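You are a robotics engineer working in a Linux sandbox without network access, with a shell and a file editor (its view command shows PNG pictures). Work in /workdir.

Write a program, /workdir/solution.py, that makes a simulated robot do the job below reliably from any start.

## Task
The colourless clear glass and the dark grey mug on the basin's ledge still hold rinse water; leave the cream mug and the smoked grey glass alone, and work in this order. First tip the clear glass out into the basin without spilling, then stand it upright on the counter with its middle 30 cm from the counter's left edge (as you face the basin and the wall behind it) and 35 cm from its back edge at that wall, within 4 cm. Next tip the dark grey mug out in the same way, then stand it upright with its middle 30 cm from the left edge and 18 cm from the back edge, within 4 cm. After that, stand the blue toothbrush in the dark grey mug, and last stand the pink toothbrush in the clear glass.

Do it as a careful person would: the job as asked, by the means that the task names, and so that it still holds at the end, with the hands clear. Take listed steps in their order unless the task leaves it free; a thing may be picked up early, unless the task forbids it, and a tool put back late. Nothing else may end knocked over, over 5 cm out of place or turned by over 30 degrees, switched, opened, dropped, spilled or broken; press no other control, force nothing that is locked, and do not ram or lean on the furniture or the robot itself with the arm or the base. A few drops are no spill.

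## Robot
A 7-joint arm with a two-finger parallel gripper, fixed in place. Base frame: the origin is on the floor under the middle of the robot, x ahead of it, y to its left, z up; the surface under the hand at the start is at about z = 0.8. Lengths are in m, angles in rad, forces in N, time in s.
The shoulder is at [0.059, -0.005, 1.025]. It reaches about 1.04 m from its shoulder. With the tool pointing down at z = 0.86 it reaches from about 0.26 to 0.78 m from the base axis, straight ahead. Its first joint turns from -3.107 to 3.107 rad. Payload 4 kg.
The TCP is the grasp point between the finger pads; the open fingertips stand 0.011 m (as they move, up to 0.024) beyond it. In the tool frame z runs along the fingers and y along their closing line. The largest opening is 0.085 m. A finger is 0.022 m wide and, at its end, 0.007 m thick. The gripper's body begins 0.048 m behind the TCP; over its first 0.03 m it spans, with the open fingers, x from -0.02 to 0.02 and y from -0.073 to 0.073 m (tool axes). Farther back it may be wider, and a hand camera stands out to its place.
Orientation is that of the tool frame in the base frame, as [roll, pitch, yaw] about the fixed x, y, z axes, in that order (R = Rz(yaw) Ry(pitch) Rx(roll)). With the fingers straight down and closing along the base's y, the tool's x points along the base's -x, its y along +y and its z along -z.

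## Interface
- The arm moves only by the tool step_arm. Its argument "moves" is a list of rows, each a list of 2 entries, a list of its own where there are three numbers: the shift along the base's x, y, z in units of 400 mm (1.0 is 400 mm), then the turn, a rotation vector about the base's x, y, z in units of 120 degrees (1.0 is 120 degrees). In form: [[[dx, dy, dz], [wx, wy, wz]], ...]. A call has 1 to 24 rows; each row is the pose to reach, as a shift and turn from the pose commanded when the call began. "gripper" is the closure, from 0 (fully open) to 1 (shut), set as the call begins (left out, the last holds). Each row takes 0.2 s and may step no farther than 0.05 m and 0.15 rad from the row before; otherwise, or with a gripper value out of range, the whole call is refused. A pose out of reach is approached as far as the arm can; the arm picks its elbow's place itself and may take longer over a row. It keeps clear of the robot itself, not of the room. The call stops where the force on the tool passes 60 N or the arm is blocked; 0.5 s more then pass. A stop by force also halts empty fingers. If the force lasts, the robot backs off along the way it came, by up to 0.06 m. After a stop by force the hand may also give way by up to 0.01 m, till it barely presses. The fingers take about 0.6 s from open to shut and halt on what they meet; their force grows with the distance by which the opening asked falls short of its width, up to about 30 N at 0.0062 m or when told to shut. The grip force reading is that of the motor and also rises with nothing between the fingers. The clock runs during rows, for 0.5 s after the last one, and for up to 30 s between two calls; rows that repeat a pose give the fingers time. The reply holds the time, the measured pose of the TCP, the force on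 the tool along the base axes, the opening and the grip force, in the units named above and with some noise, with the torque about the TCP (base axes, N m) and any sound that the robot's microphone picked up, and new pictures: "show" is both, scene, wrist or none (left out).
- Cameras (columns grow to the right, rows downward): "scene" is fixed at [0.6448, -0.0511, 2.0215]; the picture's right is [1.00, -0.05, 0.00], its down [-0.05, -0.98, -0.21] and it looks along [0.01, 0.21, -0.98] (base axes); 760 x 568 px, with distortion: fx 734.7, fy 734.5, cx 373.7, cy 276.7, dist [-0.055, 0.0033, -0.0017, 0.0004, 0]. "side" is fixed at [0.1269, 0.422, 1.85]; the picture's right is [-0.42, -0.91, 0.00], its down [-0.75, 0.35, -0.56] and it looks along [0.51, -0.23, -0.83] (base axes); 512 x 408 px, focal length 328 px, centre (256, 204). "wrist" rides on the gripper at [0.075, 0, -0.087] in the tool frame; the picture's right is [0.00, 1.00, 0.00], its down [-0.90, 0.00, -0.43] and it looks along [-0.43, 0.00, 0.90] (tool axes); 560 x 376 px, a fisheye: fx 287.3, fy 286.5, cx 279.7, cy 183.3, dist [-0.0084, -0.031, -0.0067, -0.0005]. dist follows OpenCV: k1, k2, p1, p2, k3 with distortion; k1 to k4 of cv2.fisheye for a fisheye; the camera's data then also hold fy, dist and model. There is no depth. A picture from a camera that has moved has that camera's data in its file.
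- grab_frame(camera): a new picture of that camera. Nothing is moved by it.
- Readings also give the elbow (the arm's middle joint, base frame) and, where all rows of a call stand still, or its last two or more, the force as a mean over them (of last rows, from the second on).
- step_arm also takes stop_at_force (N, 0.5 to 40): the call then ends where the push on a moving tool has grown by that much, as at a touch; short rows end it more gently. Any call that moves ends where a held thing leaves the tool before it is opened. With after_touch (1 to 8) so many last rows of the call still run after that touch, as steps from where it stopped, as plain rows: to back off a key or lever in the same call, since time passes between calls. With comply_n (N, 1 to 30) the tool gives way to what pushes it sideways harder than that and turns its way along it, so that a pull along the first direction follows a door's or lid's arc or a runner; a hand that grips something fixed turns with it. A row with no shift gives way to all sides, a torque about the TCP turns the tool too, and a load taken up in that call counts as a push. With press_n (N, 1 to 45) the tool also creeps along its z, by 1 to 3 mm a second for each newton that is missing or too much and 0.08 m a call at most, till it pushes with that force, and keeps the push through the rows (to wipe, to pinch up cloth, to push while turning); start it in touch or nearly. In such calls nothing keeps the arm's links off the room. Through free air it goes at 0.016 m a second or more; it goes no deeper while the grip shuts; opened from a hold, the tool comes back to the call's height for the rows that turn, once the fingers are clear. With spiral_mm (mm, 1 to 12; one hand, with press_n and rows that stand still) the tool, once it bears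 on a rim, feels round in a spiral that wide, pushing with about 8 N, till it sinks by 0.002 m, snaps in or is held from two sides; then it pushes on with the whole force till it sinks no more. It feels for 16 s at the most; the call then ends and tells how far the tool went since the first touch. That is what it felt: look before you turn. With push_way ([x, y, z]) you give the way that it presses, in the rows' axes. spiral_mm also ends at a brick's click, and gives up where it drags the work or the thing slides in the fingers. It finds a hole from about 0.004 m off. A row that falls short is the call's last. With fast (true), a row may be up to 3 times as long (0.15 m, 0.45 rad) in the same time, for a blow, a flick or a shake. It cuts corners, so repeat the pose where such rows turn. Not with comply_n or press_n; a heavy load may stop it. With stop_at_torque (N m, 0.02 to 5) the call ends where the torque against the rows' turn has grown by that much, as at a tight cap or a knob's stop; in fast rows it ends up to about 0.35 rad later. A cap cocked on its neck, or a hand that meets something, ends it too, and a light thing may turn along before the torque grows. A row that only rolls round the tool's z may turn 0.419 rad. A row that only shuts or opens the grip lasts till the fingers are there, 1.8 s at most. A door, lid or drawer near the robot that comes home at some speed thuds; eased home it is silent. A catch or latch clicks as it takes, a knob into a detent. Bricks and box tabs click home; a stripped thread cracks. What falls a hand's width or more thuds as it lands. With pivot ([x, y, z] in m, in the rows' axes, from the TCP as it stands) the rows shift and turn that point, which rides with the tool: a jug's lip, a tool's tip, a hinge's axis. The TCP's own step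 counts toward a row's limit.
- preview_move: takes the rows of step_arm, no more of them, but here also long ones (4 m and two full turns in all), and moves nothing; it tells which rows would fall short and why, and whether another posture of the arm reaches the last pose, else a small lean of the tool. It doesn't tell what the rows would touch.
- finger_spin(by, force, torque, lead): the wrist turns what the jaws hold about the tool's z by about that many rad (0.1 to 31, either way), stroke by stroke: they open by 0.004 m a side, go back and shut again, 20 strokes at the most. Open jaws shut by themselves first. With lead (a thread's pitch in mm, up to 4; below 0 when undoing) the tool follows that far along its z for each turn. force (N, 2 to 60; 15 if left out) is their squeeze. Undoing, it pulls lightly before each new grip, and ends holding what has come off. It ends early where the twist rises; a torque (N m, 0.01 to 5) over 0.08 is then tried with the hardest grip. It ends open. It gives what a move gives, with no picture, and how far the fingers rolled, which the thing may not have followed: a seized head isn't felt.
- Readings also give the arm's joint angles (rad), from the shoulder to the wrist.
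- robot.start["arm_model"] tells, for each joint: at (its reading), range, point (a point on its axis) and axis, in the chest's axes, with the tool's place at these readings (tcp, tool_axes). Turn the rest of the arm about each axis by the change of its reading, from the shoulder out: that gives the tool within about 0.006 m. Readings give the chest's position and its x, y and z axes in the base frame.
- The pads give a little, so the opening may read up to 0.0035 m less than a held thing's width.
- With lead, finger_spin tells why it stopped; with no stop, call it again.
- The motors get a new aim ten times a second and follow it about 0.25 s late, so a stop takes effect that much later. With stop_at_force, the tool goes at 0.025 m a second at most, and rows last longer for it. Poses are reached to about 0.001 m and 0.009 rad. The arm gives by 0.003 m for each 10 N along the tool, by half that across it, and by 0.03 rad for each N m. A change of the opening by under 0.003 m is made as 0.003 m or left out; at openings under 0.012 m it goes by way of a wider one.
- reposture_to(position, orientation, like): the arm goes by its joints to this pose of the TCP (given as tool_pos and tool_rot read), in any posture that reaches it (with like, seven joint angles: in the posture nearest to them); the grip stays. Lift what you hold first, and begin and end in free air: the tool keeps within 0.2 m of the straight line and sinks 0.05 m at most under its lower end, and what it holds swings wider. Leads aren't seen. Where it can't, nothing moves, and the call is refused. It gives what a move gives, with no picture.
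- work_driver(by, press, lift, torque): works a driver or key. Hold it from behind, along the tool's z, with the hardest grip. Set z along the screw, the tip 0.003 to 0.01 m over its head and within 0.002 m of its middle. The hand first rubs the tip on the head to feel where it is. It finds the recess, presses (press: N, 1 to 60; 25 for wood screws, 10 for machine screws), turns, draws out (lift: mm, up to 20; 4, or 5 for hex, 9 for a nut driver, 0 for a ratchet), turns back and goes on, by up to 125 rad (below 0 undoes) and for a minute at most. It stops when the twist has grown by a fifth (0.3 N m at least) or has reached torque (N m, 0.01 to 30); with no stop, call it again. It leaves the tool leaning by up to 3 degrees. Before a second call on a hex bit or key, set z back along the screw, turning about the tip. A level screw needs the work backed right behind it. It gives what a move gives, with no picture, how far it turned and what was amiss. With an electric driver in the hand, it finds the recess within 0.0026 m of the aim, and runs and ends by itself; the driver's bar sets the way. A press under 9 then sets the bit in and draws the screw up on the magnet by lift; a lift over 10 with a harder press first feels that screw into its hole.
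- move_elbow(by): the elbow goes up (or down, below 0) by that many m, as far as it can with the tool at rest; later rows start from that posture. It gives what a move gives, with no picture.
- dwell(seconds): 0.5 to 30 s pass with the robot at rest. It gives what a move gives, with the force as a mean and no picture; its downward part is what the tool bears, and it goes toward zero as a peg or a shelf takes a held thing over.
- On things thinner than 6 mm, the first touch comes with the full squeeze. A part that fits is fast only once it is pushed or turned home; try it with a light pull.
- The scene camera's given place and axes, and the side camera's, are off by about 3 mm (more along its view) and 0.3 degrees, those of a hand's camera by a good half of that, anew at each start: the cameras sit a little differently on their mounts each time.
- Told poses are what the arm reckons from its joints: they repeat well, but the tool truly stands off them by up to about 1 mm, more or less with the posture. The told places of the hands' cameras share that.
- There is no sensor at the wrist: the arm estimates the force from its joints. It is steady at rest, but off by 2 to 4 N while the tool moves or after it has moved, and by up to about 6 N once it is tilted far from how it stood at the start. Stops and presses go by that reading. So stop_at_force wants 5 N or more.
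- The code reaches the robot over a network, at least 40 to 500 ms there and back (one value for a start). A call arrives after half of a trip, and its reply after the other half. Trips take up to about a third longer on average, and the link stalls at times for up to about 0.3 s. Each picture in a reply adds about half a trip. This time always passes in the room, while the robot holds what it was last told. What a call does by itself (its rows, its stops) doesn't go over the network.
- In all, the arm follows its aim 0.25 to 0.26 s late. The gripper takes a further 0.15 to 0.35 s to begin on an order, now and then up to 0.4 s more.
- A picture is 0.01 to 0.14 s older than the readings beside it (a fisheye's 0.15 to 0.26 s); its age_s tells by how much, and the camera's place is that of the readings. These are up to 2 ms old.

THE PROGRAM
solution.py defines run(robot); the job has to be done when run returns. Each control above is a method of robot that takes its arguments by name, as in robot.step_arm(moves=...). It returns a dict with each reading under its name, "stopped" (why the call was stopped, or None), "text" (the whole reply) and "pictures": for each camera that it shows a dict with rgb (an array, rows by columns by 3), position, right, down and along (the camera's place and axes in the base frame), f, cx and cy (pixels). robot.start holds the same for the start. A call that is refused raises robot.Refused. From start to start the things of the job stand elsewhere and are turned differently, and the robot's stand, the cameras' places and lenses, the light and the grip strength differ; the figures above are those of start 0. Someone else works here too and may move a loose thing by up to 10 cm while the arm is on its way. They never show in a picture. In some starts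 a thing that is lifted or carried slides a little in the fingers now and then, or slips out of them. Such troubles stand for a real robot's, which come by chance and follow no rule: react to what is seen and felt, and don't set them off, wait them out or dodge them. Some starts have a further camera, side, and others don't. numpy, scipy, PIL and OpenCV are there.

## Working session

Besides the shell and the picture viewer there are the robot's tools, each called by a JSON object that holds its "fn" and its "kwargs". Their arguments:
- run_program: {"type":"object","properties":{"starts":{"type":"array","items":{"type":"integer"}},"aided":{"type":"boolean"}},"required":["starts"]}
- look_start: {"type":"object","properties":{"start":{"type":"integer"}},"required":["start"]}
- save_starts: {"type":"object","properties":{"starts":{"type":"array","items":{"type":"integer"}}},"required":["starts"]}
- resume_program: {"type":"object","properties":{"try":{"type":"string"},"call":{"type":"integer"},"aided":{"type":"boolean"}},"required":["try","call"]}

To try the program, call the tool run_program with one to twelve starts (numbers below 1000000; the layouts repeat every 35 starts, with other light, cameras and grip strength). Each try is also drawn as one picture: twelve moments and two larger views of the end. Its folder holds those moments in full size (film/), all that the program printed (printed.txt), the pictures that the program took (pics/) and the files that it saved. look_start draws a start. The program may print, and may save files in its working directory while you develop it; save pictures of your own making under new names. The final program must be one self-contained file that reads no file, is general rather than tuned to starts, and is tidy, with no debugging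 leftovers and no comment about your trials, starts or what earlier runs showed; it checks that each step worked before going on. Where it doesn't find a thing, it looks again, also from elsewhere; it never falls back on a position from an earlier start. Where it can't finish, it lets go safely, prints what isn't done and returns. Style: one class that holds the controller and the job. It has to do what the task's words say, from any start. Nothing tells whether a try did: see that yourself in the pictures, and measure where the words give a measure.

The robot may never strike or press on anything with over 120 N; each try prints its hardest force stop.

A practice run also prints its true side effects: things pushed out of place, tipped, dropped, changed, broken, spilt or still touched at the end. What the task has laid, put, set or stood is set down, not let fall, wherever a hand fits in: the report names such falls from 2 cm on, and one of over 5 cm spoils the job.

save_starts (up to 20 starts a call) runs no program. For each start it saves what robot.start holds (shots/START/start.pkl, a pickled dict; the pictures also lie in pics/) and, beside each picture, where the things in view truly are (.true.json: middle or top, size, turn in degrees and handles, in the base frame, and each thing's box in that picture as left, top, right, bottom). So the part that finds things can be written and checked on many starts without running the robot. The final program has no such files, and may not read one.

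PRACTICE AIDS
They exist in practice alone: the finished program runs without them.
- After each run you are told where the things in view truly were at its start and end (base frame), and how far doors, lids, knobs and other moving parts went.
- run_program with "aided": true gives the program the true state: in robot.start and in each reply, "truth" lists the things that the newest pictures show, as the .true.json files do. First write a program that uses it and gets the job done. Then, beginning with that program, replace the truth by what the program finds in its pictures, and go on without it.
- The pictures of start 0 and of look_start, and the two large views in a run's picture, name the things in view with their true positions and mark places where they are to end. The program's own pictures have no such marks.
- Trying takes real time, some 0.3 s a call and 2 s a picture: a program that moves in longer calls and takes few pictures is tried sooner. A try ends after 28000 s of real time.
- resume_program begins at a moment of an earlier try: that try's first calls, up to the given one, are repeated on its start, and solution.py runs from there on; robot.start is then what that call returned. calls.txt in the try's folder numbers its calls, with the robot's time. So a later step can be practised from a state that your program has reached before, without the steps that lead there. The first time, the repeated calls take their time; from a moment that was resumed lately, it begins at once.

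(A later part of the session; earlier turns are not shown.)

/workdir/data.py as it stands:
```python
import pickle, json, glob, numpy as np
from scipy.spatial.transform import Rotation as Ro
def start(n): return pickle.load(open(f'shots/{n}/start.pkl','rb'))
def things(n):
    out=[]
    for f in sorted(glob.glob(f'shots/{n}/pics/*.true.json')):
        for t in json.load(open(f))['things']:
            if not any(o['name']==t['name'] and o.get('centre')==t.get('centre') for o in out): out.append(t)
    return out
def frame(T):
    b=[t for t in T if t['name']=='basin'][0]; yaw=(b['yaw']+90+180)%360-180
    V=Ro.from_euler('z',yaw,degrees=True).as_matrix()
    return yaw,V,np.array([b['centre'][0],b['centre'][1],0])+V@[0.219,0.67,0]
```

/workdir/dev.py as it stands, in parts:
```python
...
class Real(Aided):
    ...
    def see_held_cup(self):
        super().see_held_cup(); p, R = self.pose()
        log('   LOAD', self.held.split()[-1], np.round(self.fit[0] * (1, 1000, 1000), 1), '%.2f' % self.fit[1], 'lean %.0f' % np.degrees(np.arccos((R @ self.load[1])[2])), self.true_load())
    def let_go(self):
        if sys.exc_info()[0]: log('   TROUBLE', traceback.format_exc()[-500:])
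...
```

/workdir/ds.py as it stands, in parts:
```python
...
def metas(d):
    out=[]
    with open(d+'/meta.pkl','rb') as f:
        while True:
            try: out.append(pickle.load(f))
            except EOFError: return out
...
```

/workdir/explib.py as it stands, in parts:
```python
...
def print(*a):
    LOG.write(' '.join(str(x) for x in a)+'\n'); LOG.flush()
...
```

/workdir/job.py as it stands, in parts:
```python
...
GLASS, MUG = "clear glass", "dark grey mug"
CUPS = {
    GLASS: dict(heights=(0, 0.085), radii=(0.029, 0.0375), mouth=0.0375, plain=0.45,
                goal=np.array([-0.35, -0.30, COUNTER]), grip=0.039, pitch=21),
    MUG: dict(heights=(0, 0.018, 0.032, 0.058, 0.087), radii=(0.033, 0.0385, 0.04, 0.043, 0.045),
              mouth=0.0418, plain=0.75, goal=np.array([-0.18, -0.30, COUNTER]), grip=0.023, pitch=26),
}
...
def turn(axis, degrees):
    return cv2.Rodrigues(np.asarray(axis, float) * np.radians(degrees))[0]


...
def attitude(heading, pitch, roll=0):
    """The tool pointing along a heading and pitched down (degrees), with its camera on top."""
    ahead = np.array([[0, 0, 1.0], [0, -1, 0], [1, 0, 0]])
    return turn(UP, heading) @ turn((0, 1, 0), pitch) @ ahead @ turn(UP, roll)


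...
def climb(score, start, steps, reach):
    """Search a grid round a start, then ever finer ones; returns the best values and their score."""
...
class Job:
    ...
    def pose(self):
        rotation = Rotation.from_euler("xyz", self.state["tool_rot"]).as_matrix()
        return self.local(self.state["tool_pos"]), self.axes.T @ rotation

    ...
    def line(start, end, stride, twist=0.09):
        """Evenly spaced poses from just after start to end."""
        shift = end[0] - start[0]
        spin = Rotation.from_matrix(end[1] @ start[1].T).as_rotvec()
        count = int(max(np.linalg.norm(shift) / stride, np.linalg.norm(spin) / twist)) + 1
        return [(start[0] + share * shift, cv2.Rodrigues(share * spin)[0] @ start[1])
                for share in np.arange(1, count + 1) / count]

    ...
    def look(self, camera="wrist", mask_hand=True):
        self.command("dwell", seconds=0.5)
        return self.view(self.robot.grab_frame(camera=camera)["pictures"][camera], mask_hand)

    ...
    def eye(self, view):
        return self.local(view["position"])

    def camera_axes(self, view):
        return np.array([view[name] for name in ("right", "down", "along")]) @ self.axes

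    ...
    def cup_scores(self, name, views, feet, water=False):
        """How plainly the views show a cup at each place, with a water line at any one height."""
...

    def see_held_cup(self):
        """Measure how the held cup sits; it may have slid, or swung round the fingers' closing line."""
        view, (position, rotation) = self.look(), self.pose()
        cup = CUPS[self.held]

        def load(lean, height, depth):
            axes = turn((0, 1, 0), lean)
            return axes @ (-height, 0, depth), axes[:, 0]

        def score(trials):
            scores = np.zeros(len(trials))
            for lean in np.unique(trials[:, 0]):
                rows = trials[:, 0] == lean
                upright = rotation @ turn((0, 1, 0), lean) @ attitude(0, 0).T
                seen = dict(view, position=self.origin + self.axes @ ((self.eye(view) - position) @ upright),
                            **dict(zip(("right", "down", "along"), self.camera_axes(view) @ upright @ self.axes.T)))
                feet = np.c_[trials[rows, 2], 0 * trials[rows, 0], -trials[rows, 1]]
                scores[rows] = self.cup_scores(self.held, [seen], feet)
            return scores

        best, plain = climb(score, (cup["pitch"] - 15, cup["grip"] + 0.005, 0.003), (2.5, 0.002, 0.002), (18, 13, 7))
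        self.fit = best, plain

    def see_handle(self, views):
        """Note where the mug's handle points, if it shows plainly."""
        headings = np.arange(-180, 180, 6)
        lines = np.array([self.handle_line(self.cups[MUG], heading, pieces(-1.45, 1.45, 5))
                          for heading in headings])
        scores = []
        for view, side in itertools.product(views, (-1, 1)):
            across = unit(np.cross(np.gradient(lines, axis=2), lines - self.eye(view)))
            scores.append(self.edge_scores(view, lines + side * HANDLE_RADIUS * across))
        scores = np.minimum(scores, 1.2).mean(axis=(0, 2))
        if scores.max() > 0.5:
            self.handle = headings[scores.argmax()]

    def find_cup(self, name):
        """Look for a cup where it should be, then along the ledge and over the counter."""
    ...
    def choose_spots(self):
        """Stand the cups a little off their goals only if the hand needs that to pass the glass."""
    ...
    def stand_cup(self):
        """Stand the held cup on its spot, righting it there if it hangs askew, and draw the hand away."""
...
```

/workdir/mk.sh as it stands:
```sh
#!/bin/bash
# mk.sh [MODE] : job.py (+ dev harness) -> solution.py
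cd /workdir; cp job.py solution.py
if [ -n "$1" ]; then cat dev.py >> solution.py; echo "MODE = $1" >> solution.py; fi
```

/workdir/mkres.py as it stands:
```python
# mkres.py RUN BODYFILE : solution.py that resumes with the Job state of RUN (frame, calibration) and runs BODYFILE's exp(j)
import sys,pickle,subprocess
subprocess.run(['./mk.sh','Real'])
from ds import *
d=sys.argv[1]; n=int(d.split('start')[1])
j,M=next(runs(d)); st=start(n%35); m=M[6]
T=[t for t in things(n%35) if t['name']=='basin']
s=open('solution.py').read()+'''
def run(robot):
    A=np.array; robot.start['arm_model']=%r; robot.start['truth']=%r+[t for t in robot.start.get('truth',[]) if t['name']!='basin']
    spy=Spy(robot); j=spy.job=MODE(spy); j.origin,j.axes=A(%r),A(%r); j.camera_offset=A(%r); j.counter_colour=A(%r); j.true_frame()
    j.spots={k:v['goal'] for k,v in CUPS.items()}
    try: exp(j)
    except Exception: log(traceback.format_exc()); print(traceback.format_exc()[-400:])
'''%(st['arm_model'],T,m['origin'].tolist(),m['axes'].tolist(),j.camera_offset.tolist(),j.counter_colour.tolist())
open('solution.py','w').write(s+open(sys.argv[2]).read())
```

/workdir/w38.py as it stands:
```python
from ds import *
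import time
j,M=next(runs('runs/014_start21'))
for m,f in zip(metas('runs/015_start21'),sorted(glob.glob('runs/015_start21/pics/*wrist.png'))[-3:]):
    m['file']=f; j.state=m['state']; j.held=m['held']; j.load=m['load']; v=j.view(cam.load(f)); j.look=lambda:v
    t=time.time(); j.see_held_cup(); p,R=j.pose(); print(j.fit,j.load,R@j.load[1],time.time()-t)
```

```bash
cd /workdir && cat ds.py off.py | head -80; grep -h "LOAD" runs/016_*/log.txt; python3 w38.py; cat e1.py; ls runs | tail -30
```

```text
# dataset of pictures with truth: items(glob) yields (job, view, meta)
from off import *
import cv2, cam, glob, pickle, re
np.set_printoptions(precision=4,suppress=True,linewidth=220)
UP=S.UP; level=S.level; turn=S.turn; unit=S.unit
def metas(d):
    out=[]
    with open(d+'/meta.pkl','rb') as f:
        while True:
            try: out.append(pickle.load(f))
            except EOFError: return out
def items(pattern, want=lambda m:True):
    for d in sorted(glob.glob(pattern)):
        n=int(d.split('start')[1]); j=job(n%35); O,V=j.origin,j.axes; j.cups={}; j.brushes={}
        files=[f for f in sorted(glob.glob(d+'/pics/*.png')) if not f.split('/')[-1].startswith('000')]
        M=metas(d); assert len(M)==len(files),(d,len(M),len(files))
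        for i,(m,f) in enumerate(zip(M,files)):
            m['i']=i; m['file']=f; m['start']=n; m['tag']='%s:%s'%(d[5:],f.split('/')[-1][:3]); m['who']='/'.join(m['who'])
            if not want(m): continue
            p=cam.load(f); assert np.allclose(p['position'],m['pos'],atol=2e-4)
            j.origin,j.axes=O,V; j.state=m['state']; j.held=m['held']; j.load=m['load']; j.cups={}; j.brushes={}
            m['cup']={}; m['brush']=[]
            for t in m['truth']:
                c=np.array(t.get('centre',[0,0,0]))
                if t['name'] in('clear glass','smoked glass'): m['cup'][t['name']]=j.local([c[0],c[1],t['foot_top_z'][0]])
                if t['name']=='mug':
                    dark=t['size'][0]<0.129; c=c-0.019*level(t['yaw']); q=j.local([c[0],c[1],t['foot_top_z'][0]])
                    m['cup'][S.MUG if dark else 'cream']=q
                    if dark: m['handle']=(t['yaw']-np.degrees(np.arctan2(V[1,0],V[0,0]))+180)%360-180
                if t['name']=='toothbrush': m['brush'].append((j.local(c),j.local(t['handles'][0]),t['yaw']-np.degrees(np.arctan2(V[1,0],V[0,0])),t['tilt']))
            yield j,j.view(p),m
def show(view,j=None,curves=(),gamma=.7):
    im=(255*(view['rgb'][...,::-1]/255.)**gamma).astype(np.uint8); im[np.isnan(view['logs'][...,0])]//=np.array([1,2,2],np.uint8)
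    for c in curves:
        for p in j.project(view,c).reshape(-1,2):
            if 0<=p[0]<im.shape[1]-1 and 0<=p[1]<im.shape[0]-1: im[int(round(p[1])),int(round(p[0]))]=(0,0,255)
    return im
def runs(pattern):
    "yield (job, [(raw picture, meta)]) with the wrist camera calibrated"
    for d in sorted(glob.glob(pattern)):
        L=[(j,m) for j,v,m in items(d)]; j=L[0][0]; M=[m for _,m in L]
        m=[m for m in M if m['camera']=='wrist'][0]; j.state=m['state']; j.calibrate_wrist(j.view(cam.load(m["file"]),False))
        L=j.view(cam.load(m['file']))['logs']; j.counter_colour=np.median(L[L[...,1]>np.nanpercentile(L[...,1],60)],axis=0)
        yield j,M
def vw(j,m,**k):
    j.state=m['state']; j.held=m['held']; j.load=m['load']; return j.view(cam.load(m['file']),**k)
import os,time,numpy as np,importlib.util,types
from data import *
os.makedirs('/tmp/off',exist_ok=True); cwd=os.getcwd(); os.chdir('/tmp/off')
spec=importlib.util.spec_from_file_location('sol','/workdir/solution.py'); S=importlib.util.module_from_spec(spec); spec.loader.exec_module(S); os.chdir(cwd)
def job(n,truth=True):
    st=start(n); r=types.SimpleNamespace(start=st); j=S.Job(r); T=things(n); yaw,V,O=frame(T)
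    if truth:
        j.origin,j.axes=O,V
        for t in T:
            if t['name']=='clear glass': j.cups['clear glass']=j.local(t['centre'])*(1,1,0)+(0,0,.922)
            if t['name']=='mug':
                p=j.local(np.array(t['centre'])-0.019*S.level(t['yaw']))
                if p[1]>-0.66: j.cups['dark grey mug']=p*(1,1,0)+(0,0,.922); j.handle=t['yaw']-yaw
        for t,nm in zip([t for t in T if t['name']=='toothbrush'],S.HOMES):
            j.brushes[nm]=(j.local(t['centre'])*(1,1,0)+(0,0,.8045),S.level(t['yaw']-yaw))
    return j
   LOAD glass [-6.3 21.7  5. ] 0.52 lean 0 true centre [3. 0. 4.] tilt 0
   LOAD glass [21.5 38.   4.1] 0.58 lean 0 true centre [4. 2. 5.] tilt 1
   LOAD mug [26.  21.7  1. ] 0.75 lean 1 true centre [25.  3. 21.] tilt 1
   LOAD mug [19.6 21.2  3.9] 0.69 lean 0 true centre [ 23. -12.  21.] tilt 6
   LOAD glass [22.  38.8  2.7] 0.51 lean 0 true centre [ 3. -1.  3.] tilt 0
   LOAD glass [15.6 38.  -0.5] 0.47 lean 0 true centre [ 3. -1.  4.] tilt 0
   LOAD mug [27.  22.8  6.3] 0.75 lean 0 true centre [24. -8. 21.] tilt 1
   LOAD mug [26.6 21.3  3.5] 0.64 lean 0 true centre [ 17. -21.  21.] tilt 2
   LOAD glass [-17.9  40.   16.1] 0.58 lean 0 true centre [2. 0. 9.] tilt 1
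   LOAD glass [23.2 31.5  4.8] 0.49 lean 1 true centre [ 3.  2. 12.] tilt 0
   LOAD mug [25.6 24.   4.2] 0.78 lean 0 true centre [22.  3. 20.] tilt 0
   LOAD mug [26.8 24.3  5.3] 0.76 lean 0 true centre [ 20. -12.  21.] tilt 0
   LOAD glass [23.7 72.2 -2.2] 0.49 lean 0 true centre [ 0. -0. -1.] tilt 1
   LOAD glass [23.9 68.6 -2.7] 0.42 lean 0 true centre [-0. -0. -1.] tilt 1
   LOAD glass [-17.5  40.5  19.2] 0.63 lean 0 true centre [ 3. -1.  4.] tilt 1
   LOAD glass [20.5 36.   3.7] 0.60 lean 0 true centre [4. 1. 6.] tilt 2
   LOAD mug [-4.4 28.   8.8] 0.77 lean 0 true centre [28.  0.  2.] tilt 30
   LOAD mug [-10.6  25.2   5.5] 0.69 lean 1 true centre [ 23. -21.   4.] tilt 32
(array([-4.    ,  0.0352,  0.0051]), np.float64(0.6381767509033864)) (array([-0.0198,  0.    ,  0.0118]), array([ 0.8966, -0.0016, -0.4429])) [ 0. -0.  1.] 0.5872809886932373
(array([-2.5   ,  0.038 ,  0.0148]), np.float64(0.6184196875216235)) (array([-0.0198,  0.    ,  0.0118]), array([ 0.8966, -0.0016, -0.4429])) [ 0. -0.  1.] 0.5857977867126465
(array([-3.6   ,  0.0357,  0.0073]), np.float64(0.6254378958735757)) (array([-0.0198,  0.    ,  0.0118]), array([ 0.8966, -0.0016, -0.4429])) [-0.0067 -0.0044  1.    ] 0.579214334487915
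def tell(j,tag):
    j.look(); p,R=j.pose()
    for t in j.robot.truth:
        if t['name']=='mug' and np.linalg.norm(j.local(t['centre'])-p)<.12: log('   ',tag,'mug',((j.local(t['centre'])-p)*1000).round(),t['tilt'],t['yaw'],'w',j.opening())
def exp(j):
    j.held=MUG; p,R=j.pose(); j.load=(np.array([-0.069,-0.595,.922])-np.array([-0.071,-0.593,0.945]))@R*(1,0,1),UP@R; j.handle=0
    j.cups[GLASS]=np.array([-0.369,-0.299,0.8])
    tell(j,'now')
    j.shift(.01*UP); tell(j,'up')
    j.shift(-.01*UP); tell(j,'down')
010_start2
010_start21
010_start30
010_start5
010_start7
010_start9
011_start12
012_start0
012_start13
013_start0
013_start10
013_start13
013_start16
014_start1
014_start15
014_start17
014_start18
014_start2
014_start21
014_start25
014_start3
014_start31
014_start33
014_start5
014_start6
015_start21
016_start0
016_start10
016_start21
016_start4
```

```bash
cd /workdir && cp job.py job_ctx5.py && python3 - <<'EOF'
s=open('job.py').read()
a=s.index('    def see_held_cup(self):'); b=s.index('    def see_handle(self')
new='''    def see_held_cup(self):
        """Measure how the held mug sits: gripped low as it is, it may swing round the closing line."""
        if self.held != MUG:
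            return
        view, (position, rotation) = self.look(), self.pose()

        def score(trials):
            scores = np.zeros(len(trials))
            for lean in np.unique(trials[:, 0]):
                rows = trials[:, 0] == lean
                upright = rotation @ turn((0, 1, 0), lean) @ attitude(0, 0).T
                axes = dict(zip(("right", "down", "along"), self.camera_axes(view) @ upright @ self.axes.T))
                seen = dict(view, position=self.origin + self.axes @ ((self.eye(view) - position) @ upright), **axes)
                feet = np.c_[trials[rows, 2], 0 * trials[rows, 0], -trials[rows, 1]]
                scores[rows] = self.cup_scores(MUG, [seen], feet)
            return scores

        start = CUPS[MUG]["pitch"] - 15, CUPS[MUG]["grip"] + 0.005, 0.003
        (lean, height, depth), best = climb(score, start, (2.5, 0.002, 0.002), (18, 13, 7))
        self.fit = np.array([lean, height, depth]), best
        axes = turn((0, 1, 0), lean)
        if best > 0.55 and axes[:, 0] @ self.load[1] < np.cos(np.radians(8)):
            self.load = axes @ (-height, 0, depth), axes[:, 0]

'''
s=s[:a]+new+s[b:]
open('job.py','w').write(s)
d=open('dev.py').read()
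d=d.replace("        super().see_held_cup(); p, R = self.pose()\n","        super().see_held_cup(); p, R = self.pose()\n        if self.held != MUG: return\n")
open('dev.py','w').write(d)
EOF
./mk.sh Real; grep -n "stand_cup\|tip_out\|lift_cup\|LOAD" runs/016_start4/log.txt | cut -c1-200 | tail -32; sed -n 88,104p runs/016_start4/calls.txt | cut -c1-150
```

```text
45:50 tip_out/carry/glide t77 [-0.248 -0.539  1.005] F [ 2 -2 -4] w68.8 q [-0.6  0.9 -1.1  2.  -0.5 -1.  -1.3] ez1.28 
46:51 settle_cup/tip_out t80 [-0.248 -0.539  1.005] F [ 2 -2 -4] w68.8 q [-0.6  0.9 -1.1  2.  -0.5 -1.  -1.3] ez1.28 
47:52 tip_out/carry/glide t85 [-0.264 -0.532  0.986] F [ 2 -1 -2] w68.1 q [-0.3  0.7 -0.6  2.  -0.4 -0.9 -0.5] ez1.34 
48:53 tip_out/carry/glide t90 [-0.272 -0.57   0.992] F [ 2 -1 -3] w68.1 q [-0.2  0.6 -0.3  2.1 -0.1 -0.7  0.2] ez1.37 
49:55 stand_cup/see_held_cup/see_held_cup pic wrist
50:   LOAD glass [-17.5  40.5  19.2] 0.63 lean 0 true centre [ 3. -1.  4.] tilt 1
51:56 settle_cup/stand_cup/swing t94 [-0.36  -0.301  1.016] F [ 2 -3 -2] w67.2 q [ 0.4  0.5 -0.   2.1 -0.  -0.7  0. ] ez1.40 
52:57 stand_cup/carry/glide t95 [-0.359 -0.302  1.016] F [ 1 -2 -1] w67.2 q [ 0.4  0.5 -0.   2.1 -0.  -0.7  0. ] ez1.40 
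53:58 stand_cup/carry/glide t97 [-0.36  -0.301  0.864] F [ 0 -3 -1] w67.2 q [ 0.4  0.9 -0.   2.2 -0.  -1.1  0. ] ez1.29 
54:59 stand_cup/touch_down/glide t100 [-0.36  -0.3    0.837] F [ 0 -3  2] w67.2 q [ 0.4  1.  -0.   2.2 -0.  -1.2  0. ] ez1.26 ['stopped in row 12: the force on the tool changed by as much as was asked
55:61 stand_cup/see_held_cup/see_held_cup pic wrist
56:   LOAD glass [20.5 36.   3.7] 0.60 lean 0 true centre [4. 1. 6.] tilt 2
57:62 settle_cup/stand_cup/grip t103 [-0.361 -0.301  0.837] F [ 1 -2  1] w85.1 q [ 0.4  1.  -0.   2.2 -0.  -1.2  0. ] ez1.26 
58:63 stand_cup/shift/glide t106 [-0.443 -0.338  0.967] F [ 2 -1  0] w85.1 q [ 0.4  0.5 -0.   2.5 -0.  -1.1  0. ] ez1.39 
84:90 lift_cup/carry/glide t146 [-0.101 -0.571  0.963] F [ 3  0 -6] w79.6 q [ 0.3  1.1  0.1  0.8 -2.  -0.9  1.4] ez1.21 
85:91 tip_out/carry/glide t149 [-0.273 -0.57   0.974] F [ 3 -2 -4] w81.2 q [-0.2  0.6 -0.3  2.  -0.2 -0.6  0.3] ez1.37 
86:92 tip_out/carry/glide t154 [-0.252 -0.514  0.981] F [ 0 -1 -5] w81.2 q [-0.3  0.8 -0.7  2.  -0.5 -0.8 -0.6] ez1.33 
87:93 tip_out/carry/glide t159 [-0.232 -0.53   1.012] F [ 1 -2 -4] w81.2 q [-0.6  1.  -1.1  1.9 -0.5 -1.  -1.3] ez1.27 
88:94 settle_cup/tip_out t162 [-0.232 -0.529  1.012] F [ 1 -2 -4] w81.2 q [-0.6  1.  -1.1  1.9 -0.5 -1.  -1.3] ez1.27 
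89:95 tip_out/carry/glide t167 [-0.257 -0.518  0.976] F [ 2 -3 -3] w81.2 q [-0.3  0.7 -0.6  2.  -0.5 -0.8 -0.4] ez1.34 
90:96 tip_out/carry/glide t172 [-0.273 -0.569  0.973] F [ 2 -1 -3] w79.6 q [-0.2  0.6 -0.3  2.  -0.2 -0.6  0.3] ez1.37 
91:98 stand_cup/see_held_cup/see_held_cup pic wrist
92:   LOAD mug [-4.4 28.   8.8] 0.77 lean 0 true centre [28.  0.  2.] tilt 30
93:99 settle_cup/stand_cup/swing t178 [-0.182 -0.299  1.001] F [ 1  0 -6] w79.6 q [ 0.7  1.3 -0.1  0.4 -1.9 -1.4  1.6] ez1.15 
94:100 stand_cup/carry/glide t178 [-0.181 -0.298  1.   ] F [ 0  0 -6] w79.6 q [ 0.7  1.3 -0.1  0.4 -1.9 -1.4  1.6] ez1.15 
95:101 stand_cup/carry/glide t181 [-0.182 -0.298  0.848] F [ 2  0 -5] w79.1 q [ 0.7  1.4 -0.1  0.5 -1.9 -1.3  1.3] ez1.08 
96:102 stand_cup/touch_down/glide t183 [-0.183 -0.298  0.841] F [ 2  0 -1] w79.1 q [ 0.7  1.4 -0.1  0.5 -1.9 -1.3  1.3] ez1.08 ['stopped in row 5: the force on the tool changed by as much as was asked
97:103 stand_cup/touch_down/glide t184 [-0.183 -0.298  0.841] F [2 0 0] w79.1 q [ 0.7  1.5 -0.1  0.5 -1.9 -1.3  1.3] ez1.08 ['stopped in row 4: the force on the tool changed by as much as was asked; t
98:105 stand_cup/see_held_cup/see_held_cup pic wrist
99:   LOAD mug [-10.6  25.2   5.5] 0.69 lean 1 true centre [ 23. -21.   4.] tilt 32
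100:106 settle_cup/stand_cup/grip t187 [-0.183 -0.298  0.84 ] F [ 1  0 -2] w85.1 q [ 0.7  1.4 -0.1  0.5 -1.9 -1.3  1.3] ez1.08 
101:107 stand_cup/shift/glide t191 [-0.25  -0.238  0.971] F [ 2  1 -3] w85.1 q [ 0.8  1.2 -0.2  0.5 -1.9 -1.5  1.4] ez1.16 
88 141.6 s step_arm
89 143.3 s step_arm
90 146.3 s step_arm
91 149.0 s step_arm
92 154.4 s step_arm
93 159.0 s step_arm
94 161.6 s dwell
95 166.9 s step_arm
96 171.5 s step_arm
97 172.8 s dwell
98 172.8 s grab_frame
99 177.6 s step_arm
100 178.3 s step_arm
101 181.2 s step_arm
102 182.8 s step_arm
103 184.3 s step_arm
104 185.4 s dwell
```

```bash
cd /workdir && python3 - <<'EOF'
from ds import *
M=metas('runs/016_start4')
m=[m for m in M if m['n']==98][0]
print(m['load'],m['cups'],m['brushes'])
open('e2.py','w').write('''
def exp(j):
    A=np.array
    j.held=MUG; j.load=(A(%r),A(%r)); j.handle=0; j.emptied={GLASS,MUG}
    j.cups={GLASS:A(%r),MUG:A(%r)}
    j.choose_spots()
    j.stand_cup()
    j.find_cup(MUG)
'''%(m['load'][0].tolist(),m['load'][1].tolist(),m['cups'][S.GLASS].tolist(),m['cups'][S.MUG].tolist()))
EOF
python3 mkres.py runs/016_start4 e2.py
```

```text
(array([-0.0195, -0.    ,  0.0129]), array([ 0.897 ,  0.0038, -0.442 ])) {'dark grey mug': array([-0.0684, -0.5962,  0.922 ]), 'clear glass': array([-0.3581, -0.3002,  0.8   ])} {'blue toothbrush': (array([-0.551 , -0.3995,  0.8045]), array([-0.8736, -0.4867,  0.    ])), 'pink toothbrush': (array([-0.5845, -0.2119,  0.8045]), array([-0.8905,  0.4549,  0.    ]))}
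```

{"fn": "resume_program", "kwargs": {"try": "016_start4", "call": 96, "aided": true}}

```text
start 4: the program ran to its end; ended at 212 s after 22 calls; force stops 0; side effects: none; picture: runs/017_start4/film.png
truly, at the start (base frame, m): clear glass middle [0.937, 0.063, 0.965], turned -90.0 degrees; basin middle [0.781, -0.1, 0.861], turned -90.0 degrees; left counter top top [0.73, 0.31, 0.8], turned -90.0 degrees; mug middle [0.947, -0.037, 0.966], turned -40.0 degrees; toothbrush middle [0.449, 0.168, 0.808], turned -151.0 degrees; toothbrush middle [0.414, 0.357, 0.808], turned 153.0 degrees
truly, at the end (base frame, m): clear glass middle [0.641, 0.27, 0.843], turned -26.0 degrees; basin middle [0.781, -0.1, 0.861], turned -90.0 degrees; left counter top top [0.73, 0.31, 0.8], turned -90.0 degrees; mug middle [0.832, 0.261, 0.844], turned -42.0 degrees; toothbrush middle [0.449, 0.168, 0.808], turned -151.0 degrees; toothbrush middle [0.414, 0.357, 0.808], turned 153.0 degrees; hairbrush middle [0.526, 0.513, 0.82], turned -42.0 degrees; top left vanity drawer middle [0.4, 0.36, 0.678], slid to 0.0 (shut 0.0, open 0.465); pop-up plug middle [0.79, -0.1, 0.839], slid to -0.0 (shut 0.0, open 0.011)
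truly, parts that move: tap lever turns from 0 (shut) to 24 (open) degrees: -0 at the start, -0 to -0 on the way, -0 at the end; top left vanity drawer slides from 0 (shut) to 465 (open) mm: 0 at the start, 0 to 0 on the way, 0 at the end; pop-up plug slides from 0 (shut) to 11 (open) mm: -0 at the start, -0 to -0 on the way, -0 at the end; tap heat collar turns from -45 (shut) to 45 (open) degrees: -33 at the start, -33 to -33 on the way, -33 at the end
```

```bash
cd /workdir && cut -c1-260 runs/017_start4/log.txt
```

```text
2 stand_cup/see_held_cup/see_held_cup pic wrist
   LOAD mug [-4. 28.  9.] 0.78 lean 30 true centre [28.  0.  2.] tilt 30
3 exp/stand_cup/swing t178 [-0.182 -0.299  1.001] F [ 2  1 -6] w79.6 q [ 0.7  1.3 -0.1  0.4 -1.9 -1.4  1.6] ez1.15 
4 stand_cup/carry/glide t179 [-0.183 -0.298  0.999] F [ 3  0 -6] w79.6 q [ 0.7  1.3 -0.1  0.4 -1.9 -1.4  1.6] ez1.15 
5 stand_cup/carry/glide t181 [-0.172 -0.306  0.871] F [ 3  1 -7] w79.1 q [ 0.7  1.4 -0.1  0.4 -1.9 -1.3  1.4] ez1.09 
6 stand_cup/touch_down/glide t184 [-0.171 -0.308  0.841] F [ 2  1 -1] w79.1 q [ 0.7  1.5 -0.1  0.4 -1.9 -1.3  1.3] ez1.07 ['stopped in row 13: the force on the tool changed by as much as was asked; the commanded po']
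7 stand_cup/shift/glide t187 [-0.189 -0.291  0.824] F [ 4 -1  7] w78.4 q [ 0.7  1.5 -0.1  0.4 -1.8 -1.3  1.3] ez1.06 
9 stand_cup/see_held_cup/see_held_cup pic wrist
   LOAD mug [23.5 24.   9.9] 0.77 lean 2 true centre [ 22. -20.  20.] tilt 0
10 exp/stand_cup/grip t191 [-0.189 -0.291  0.824] F [ 3  1 -2] w85.1 q [ 0.7  1.5 -0.1  0.4 -1.8 -1.3  1.3] ez1.06 
11 stand_cup/shift/glide t195 [-0.258 -0.23   0.944] F [ 4  1 -4] w85.1 q [ 0.8  1.3 -0.2  0.6 -1.9 -1.5  1.3] ez1.15 
12 shift/glide/arrived t197 [-0.258 -0.23   0.944] F [ 4  1 -4] w85.1 q [ 0.8  1.3 -0.2  0.6 -1.9 -1.5  1.3] ez1.15 
13 shift/glide/arrived t198 [-0.258 -0.23   0.944] F [ 4  1 -4] w85.1 q [ 0.8  1.3 -0.2  0.6 -1.9 -1.5  1.3] ez1.15 
14 shift/glide/arrived t200 [-0.258 -0.23   0.944] F [ 4  1 -4] w85.1 q [ 0.8  1.3 -0.2  0.6 -1.9 -1.5  1.3] ez1.15 
15 find_cup/look_at/swing t203 [-0.143 -0.279  1.111] F [ 2  0 -3] w85.1 q [ 0.6  1.  -0.1  1.  -1.2 -1.1  0.9] ez1.26 
16 find_cup/look_at/swing t206 [-0.172 -0.293  1.111] F [ 1 -4 -1] w85.1 q [ 0.4  0.7 -0.1  1.5 -0.6 -0.7  0.4] ez1.34 
17 find_cup/look_at/swing t208 [-0.349 -0.397  0.97 ] F [0 0 2] w85.1 q [ 0.2  0.4 -0.1  2.   0.  -0.2  0. ] ez1.41 
19 exp/find_cup/look_at pic wrist
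20 find_cup/look_at/glide t211 [-0.373 -0.321  0.97 ] F [ 1 -2  0] w85.1 q [ 0.6  0.4  0.2  2.  -0.2 -0.2  0.1] ez1.41 
22 exp/find_cup/look_at pic wrist
   CUP mug find_cup 2 [-0.181 -0.299  0.8  ] err 1 | fits 1.09@1 0.58@6 0.34@55 
   HANDLE -36 -42.0
```

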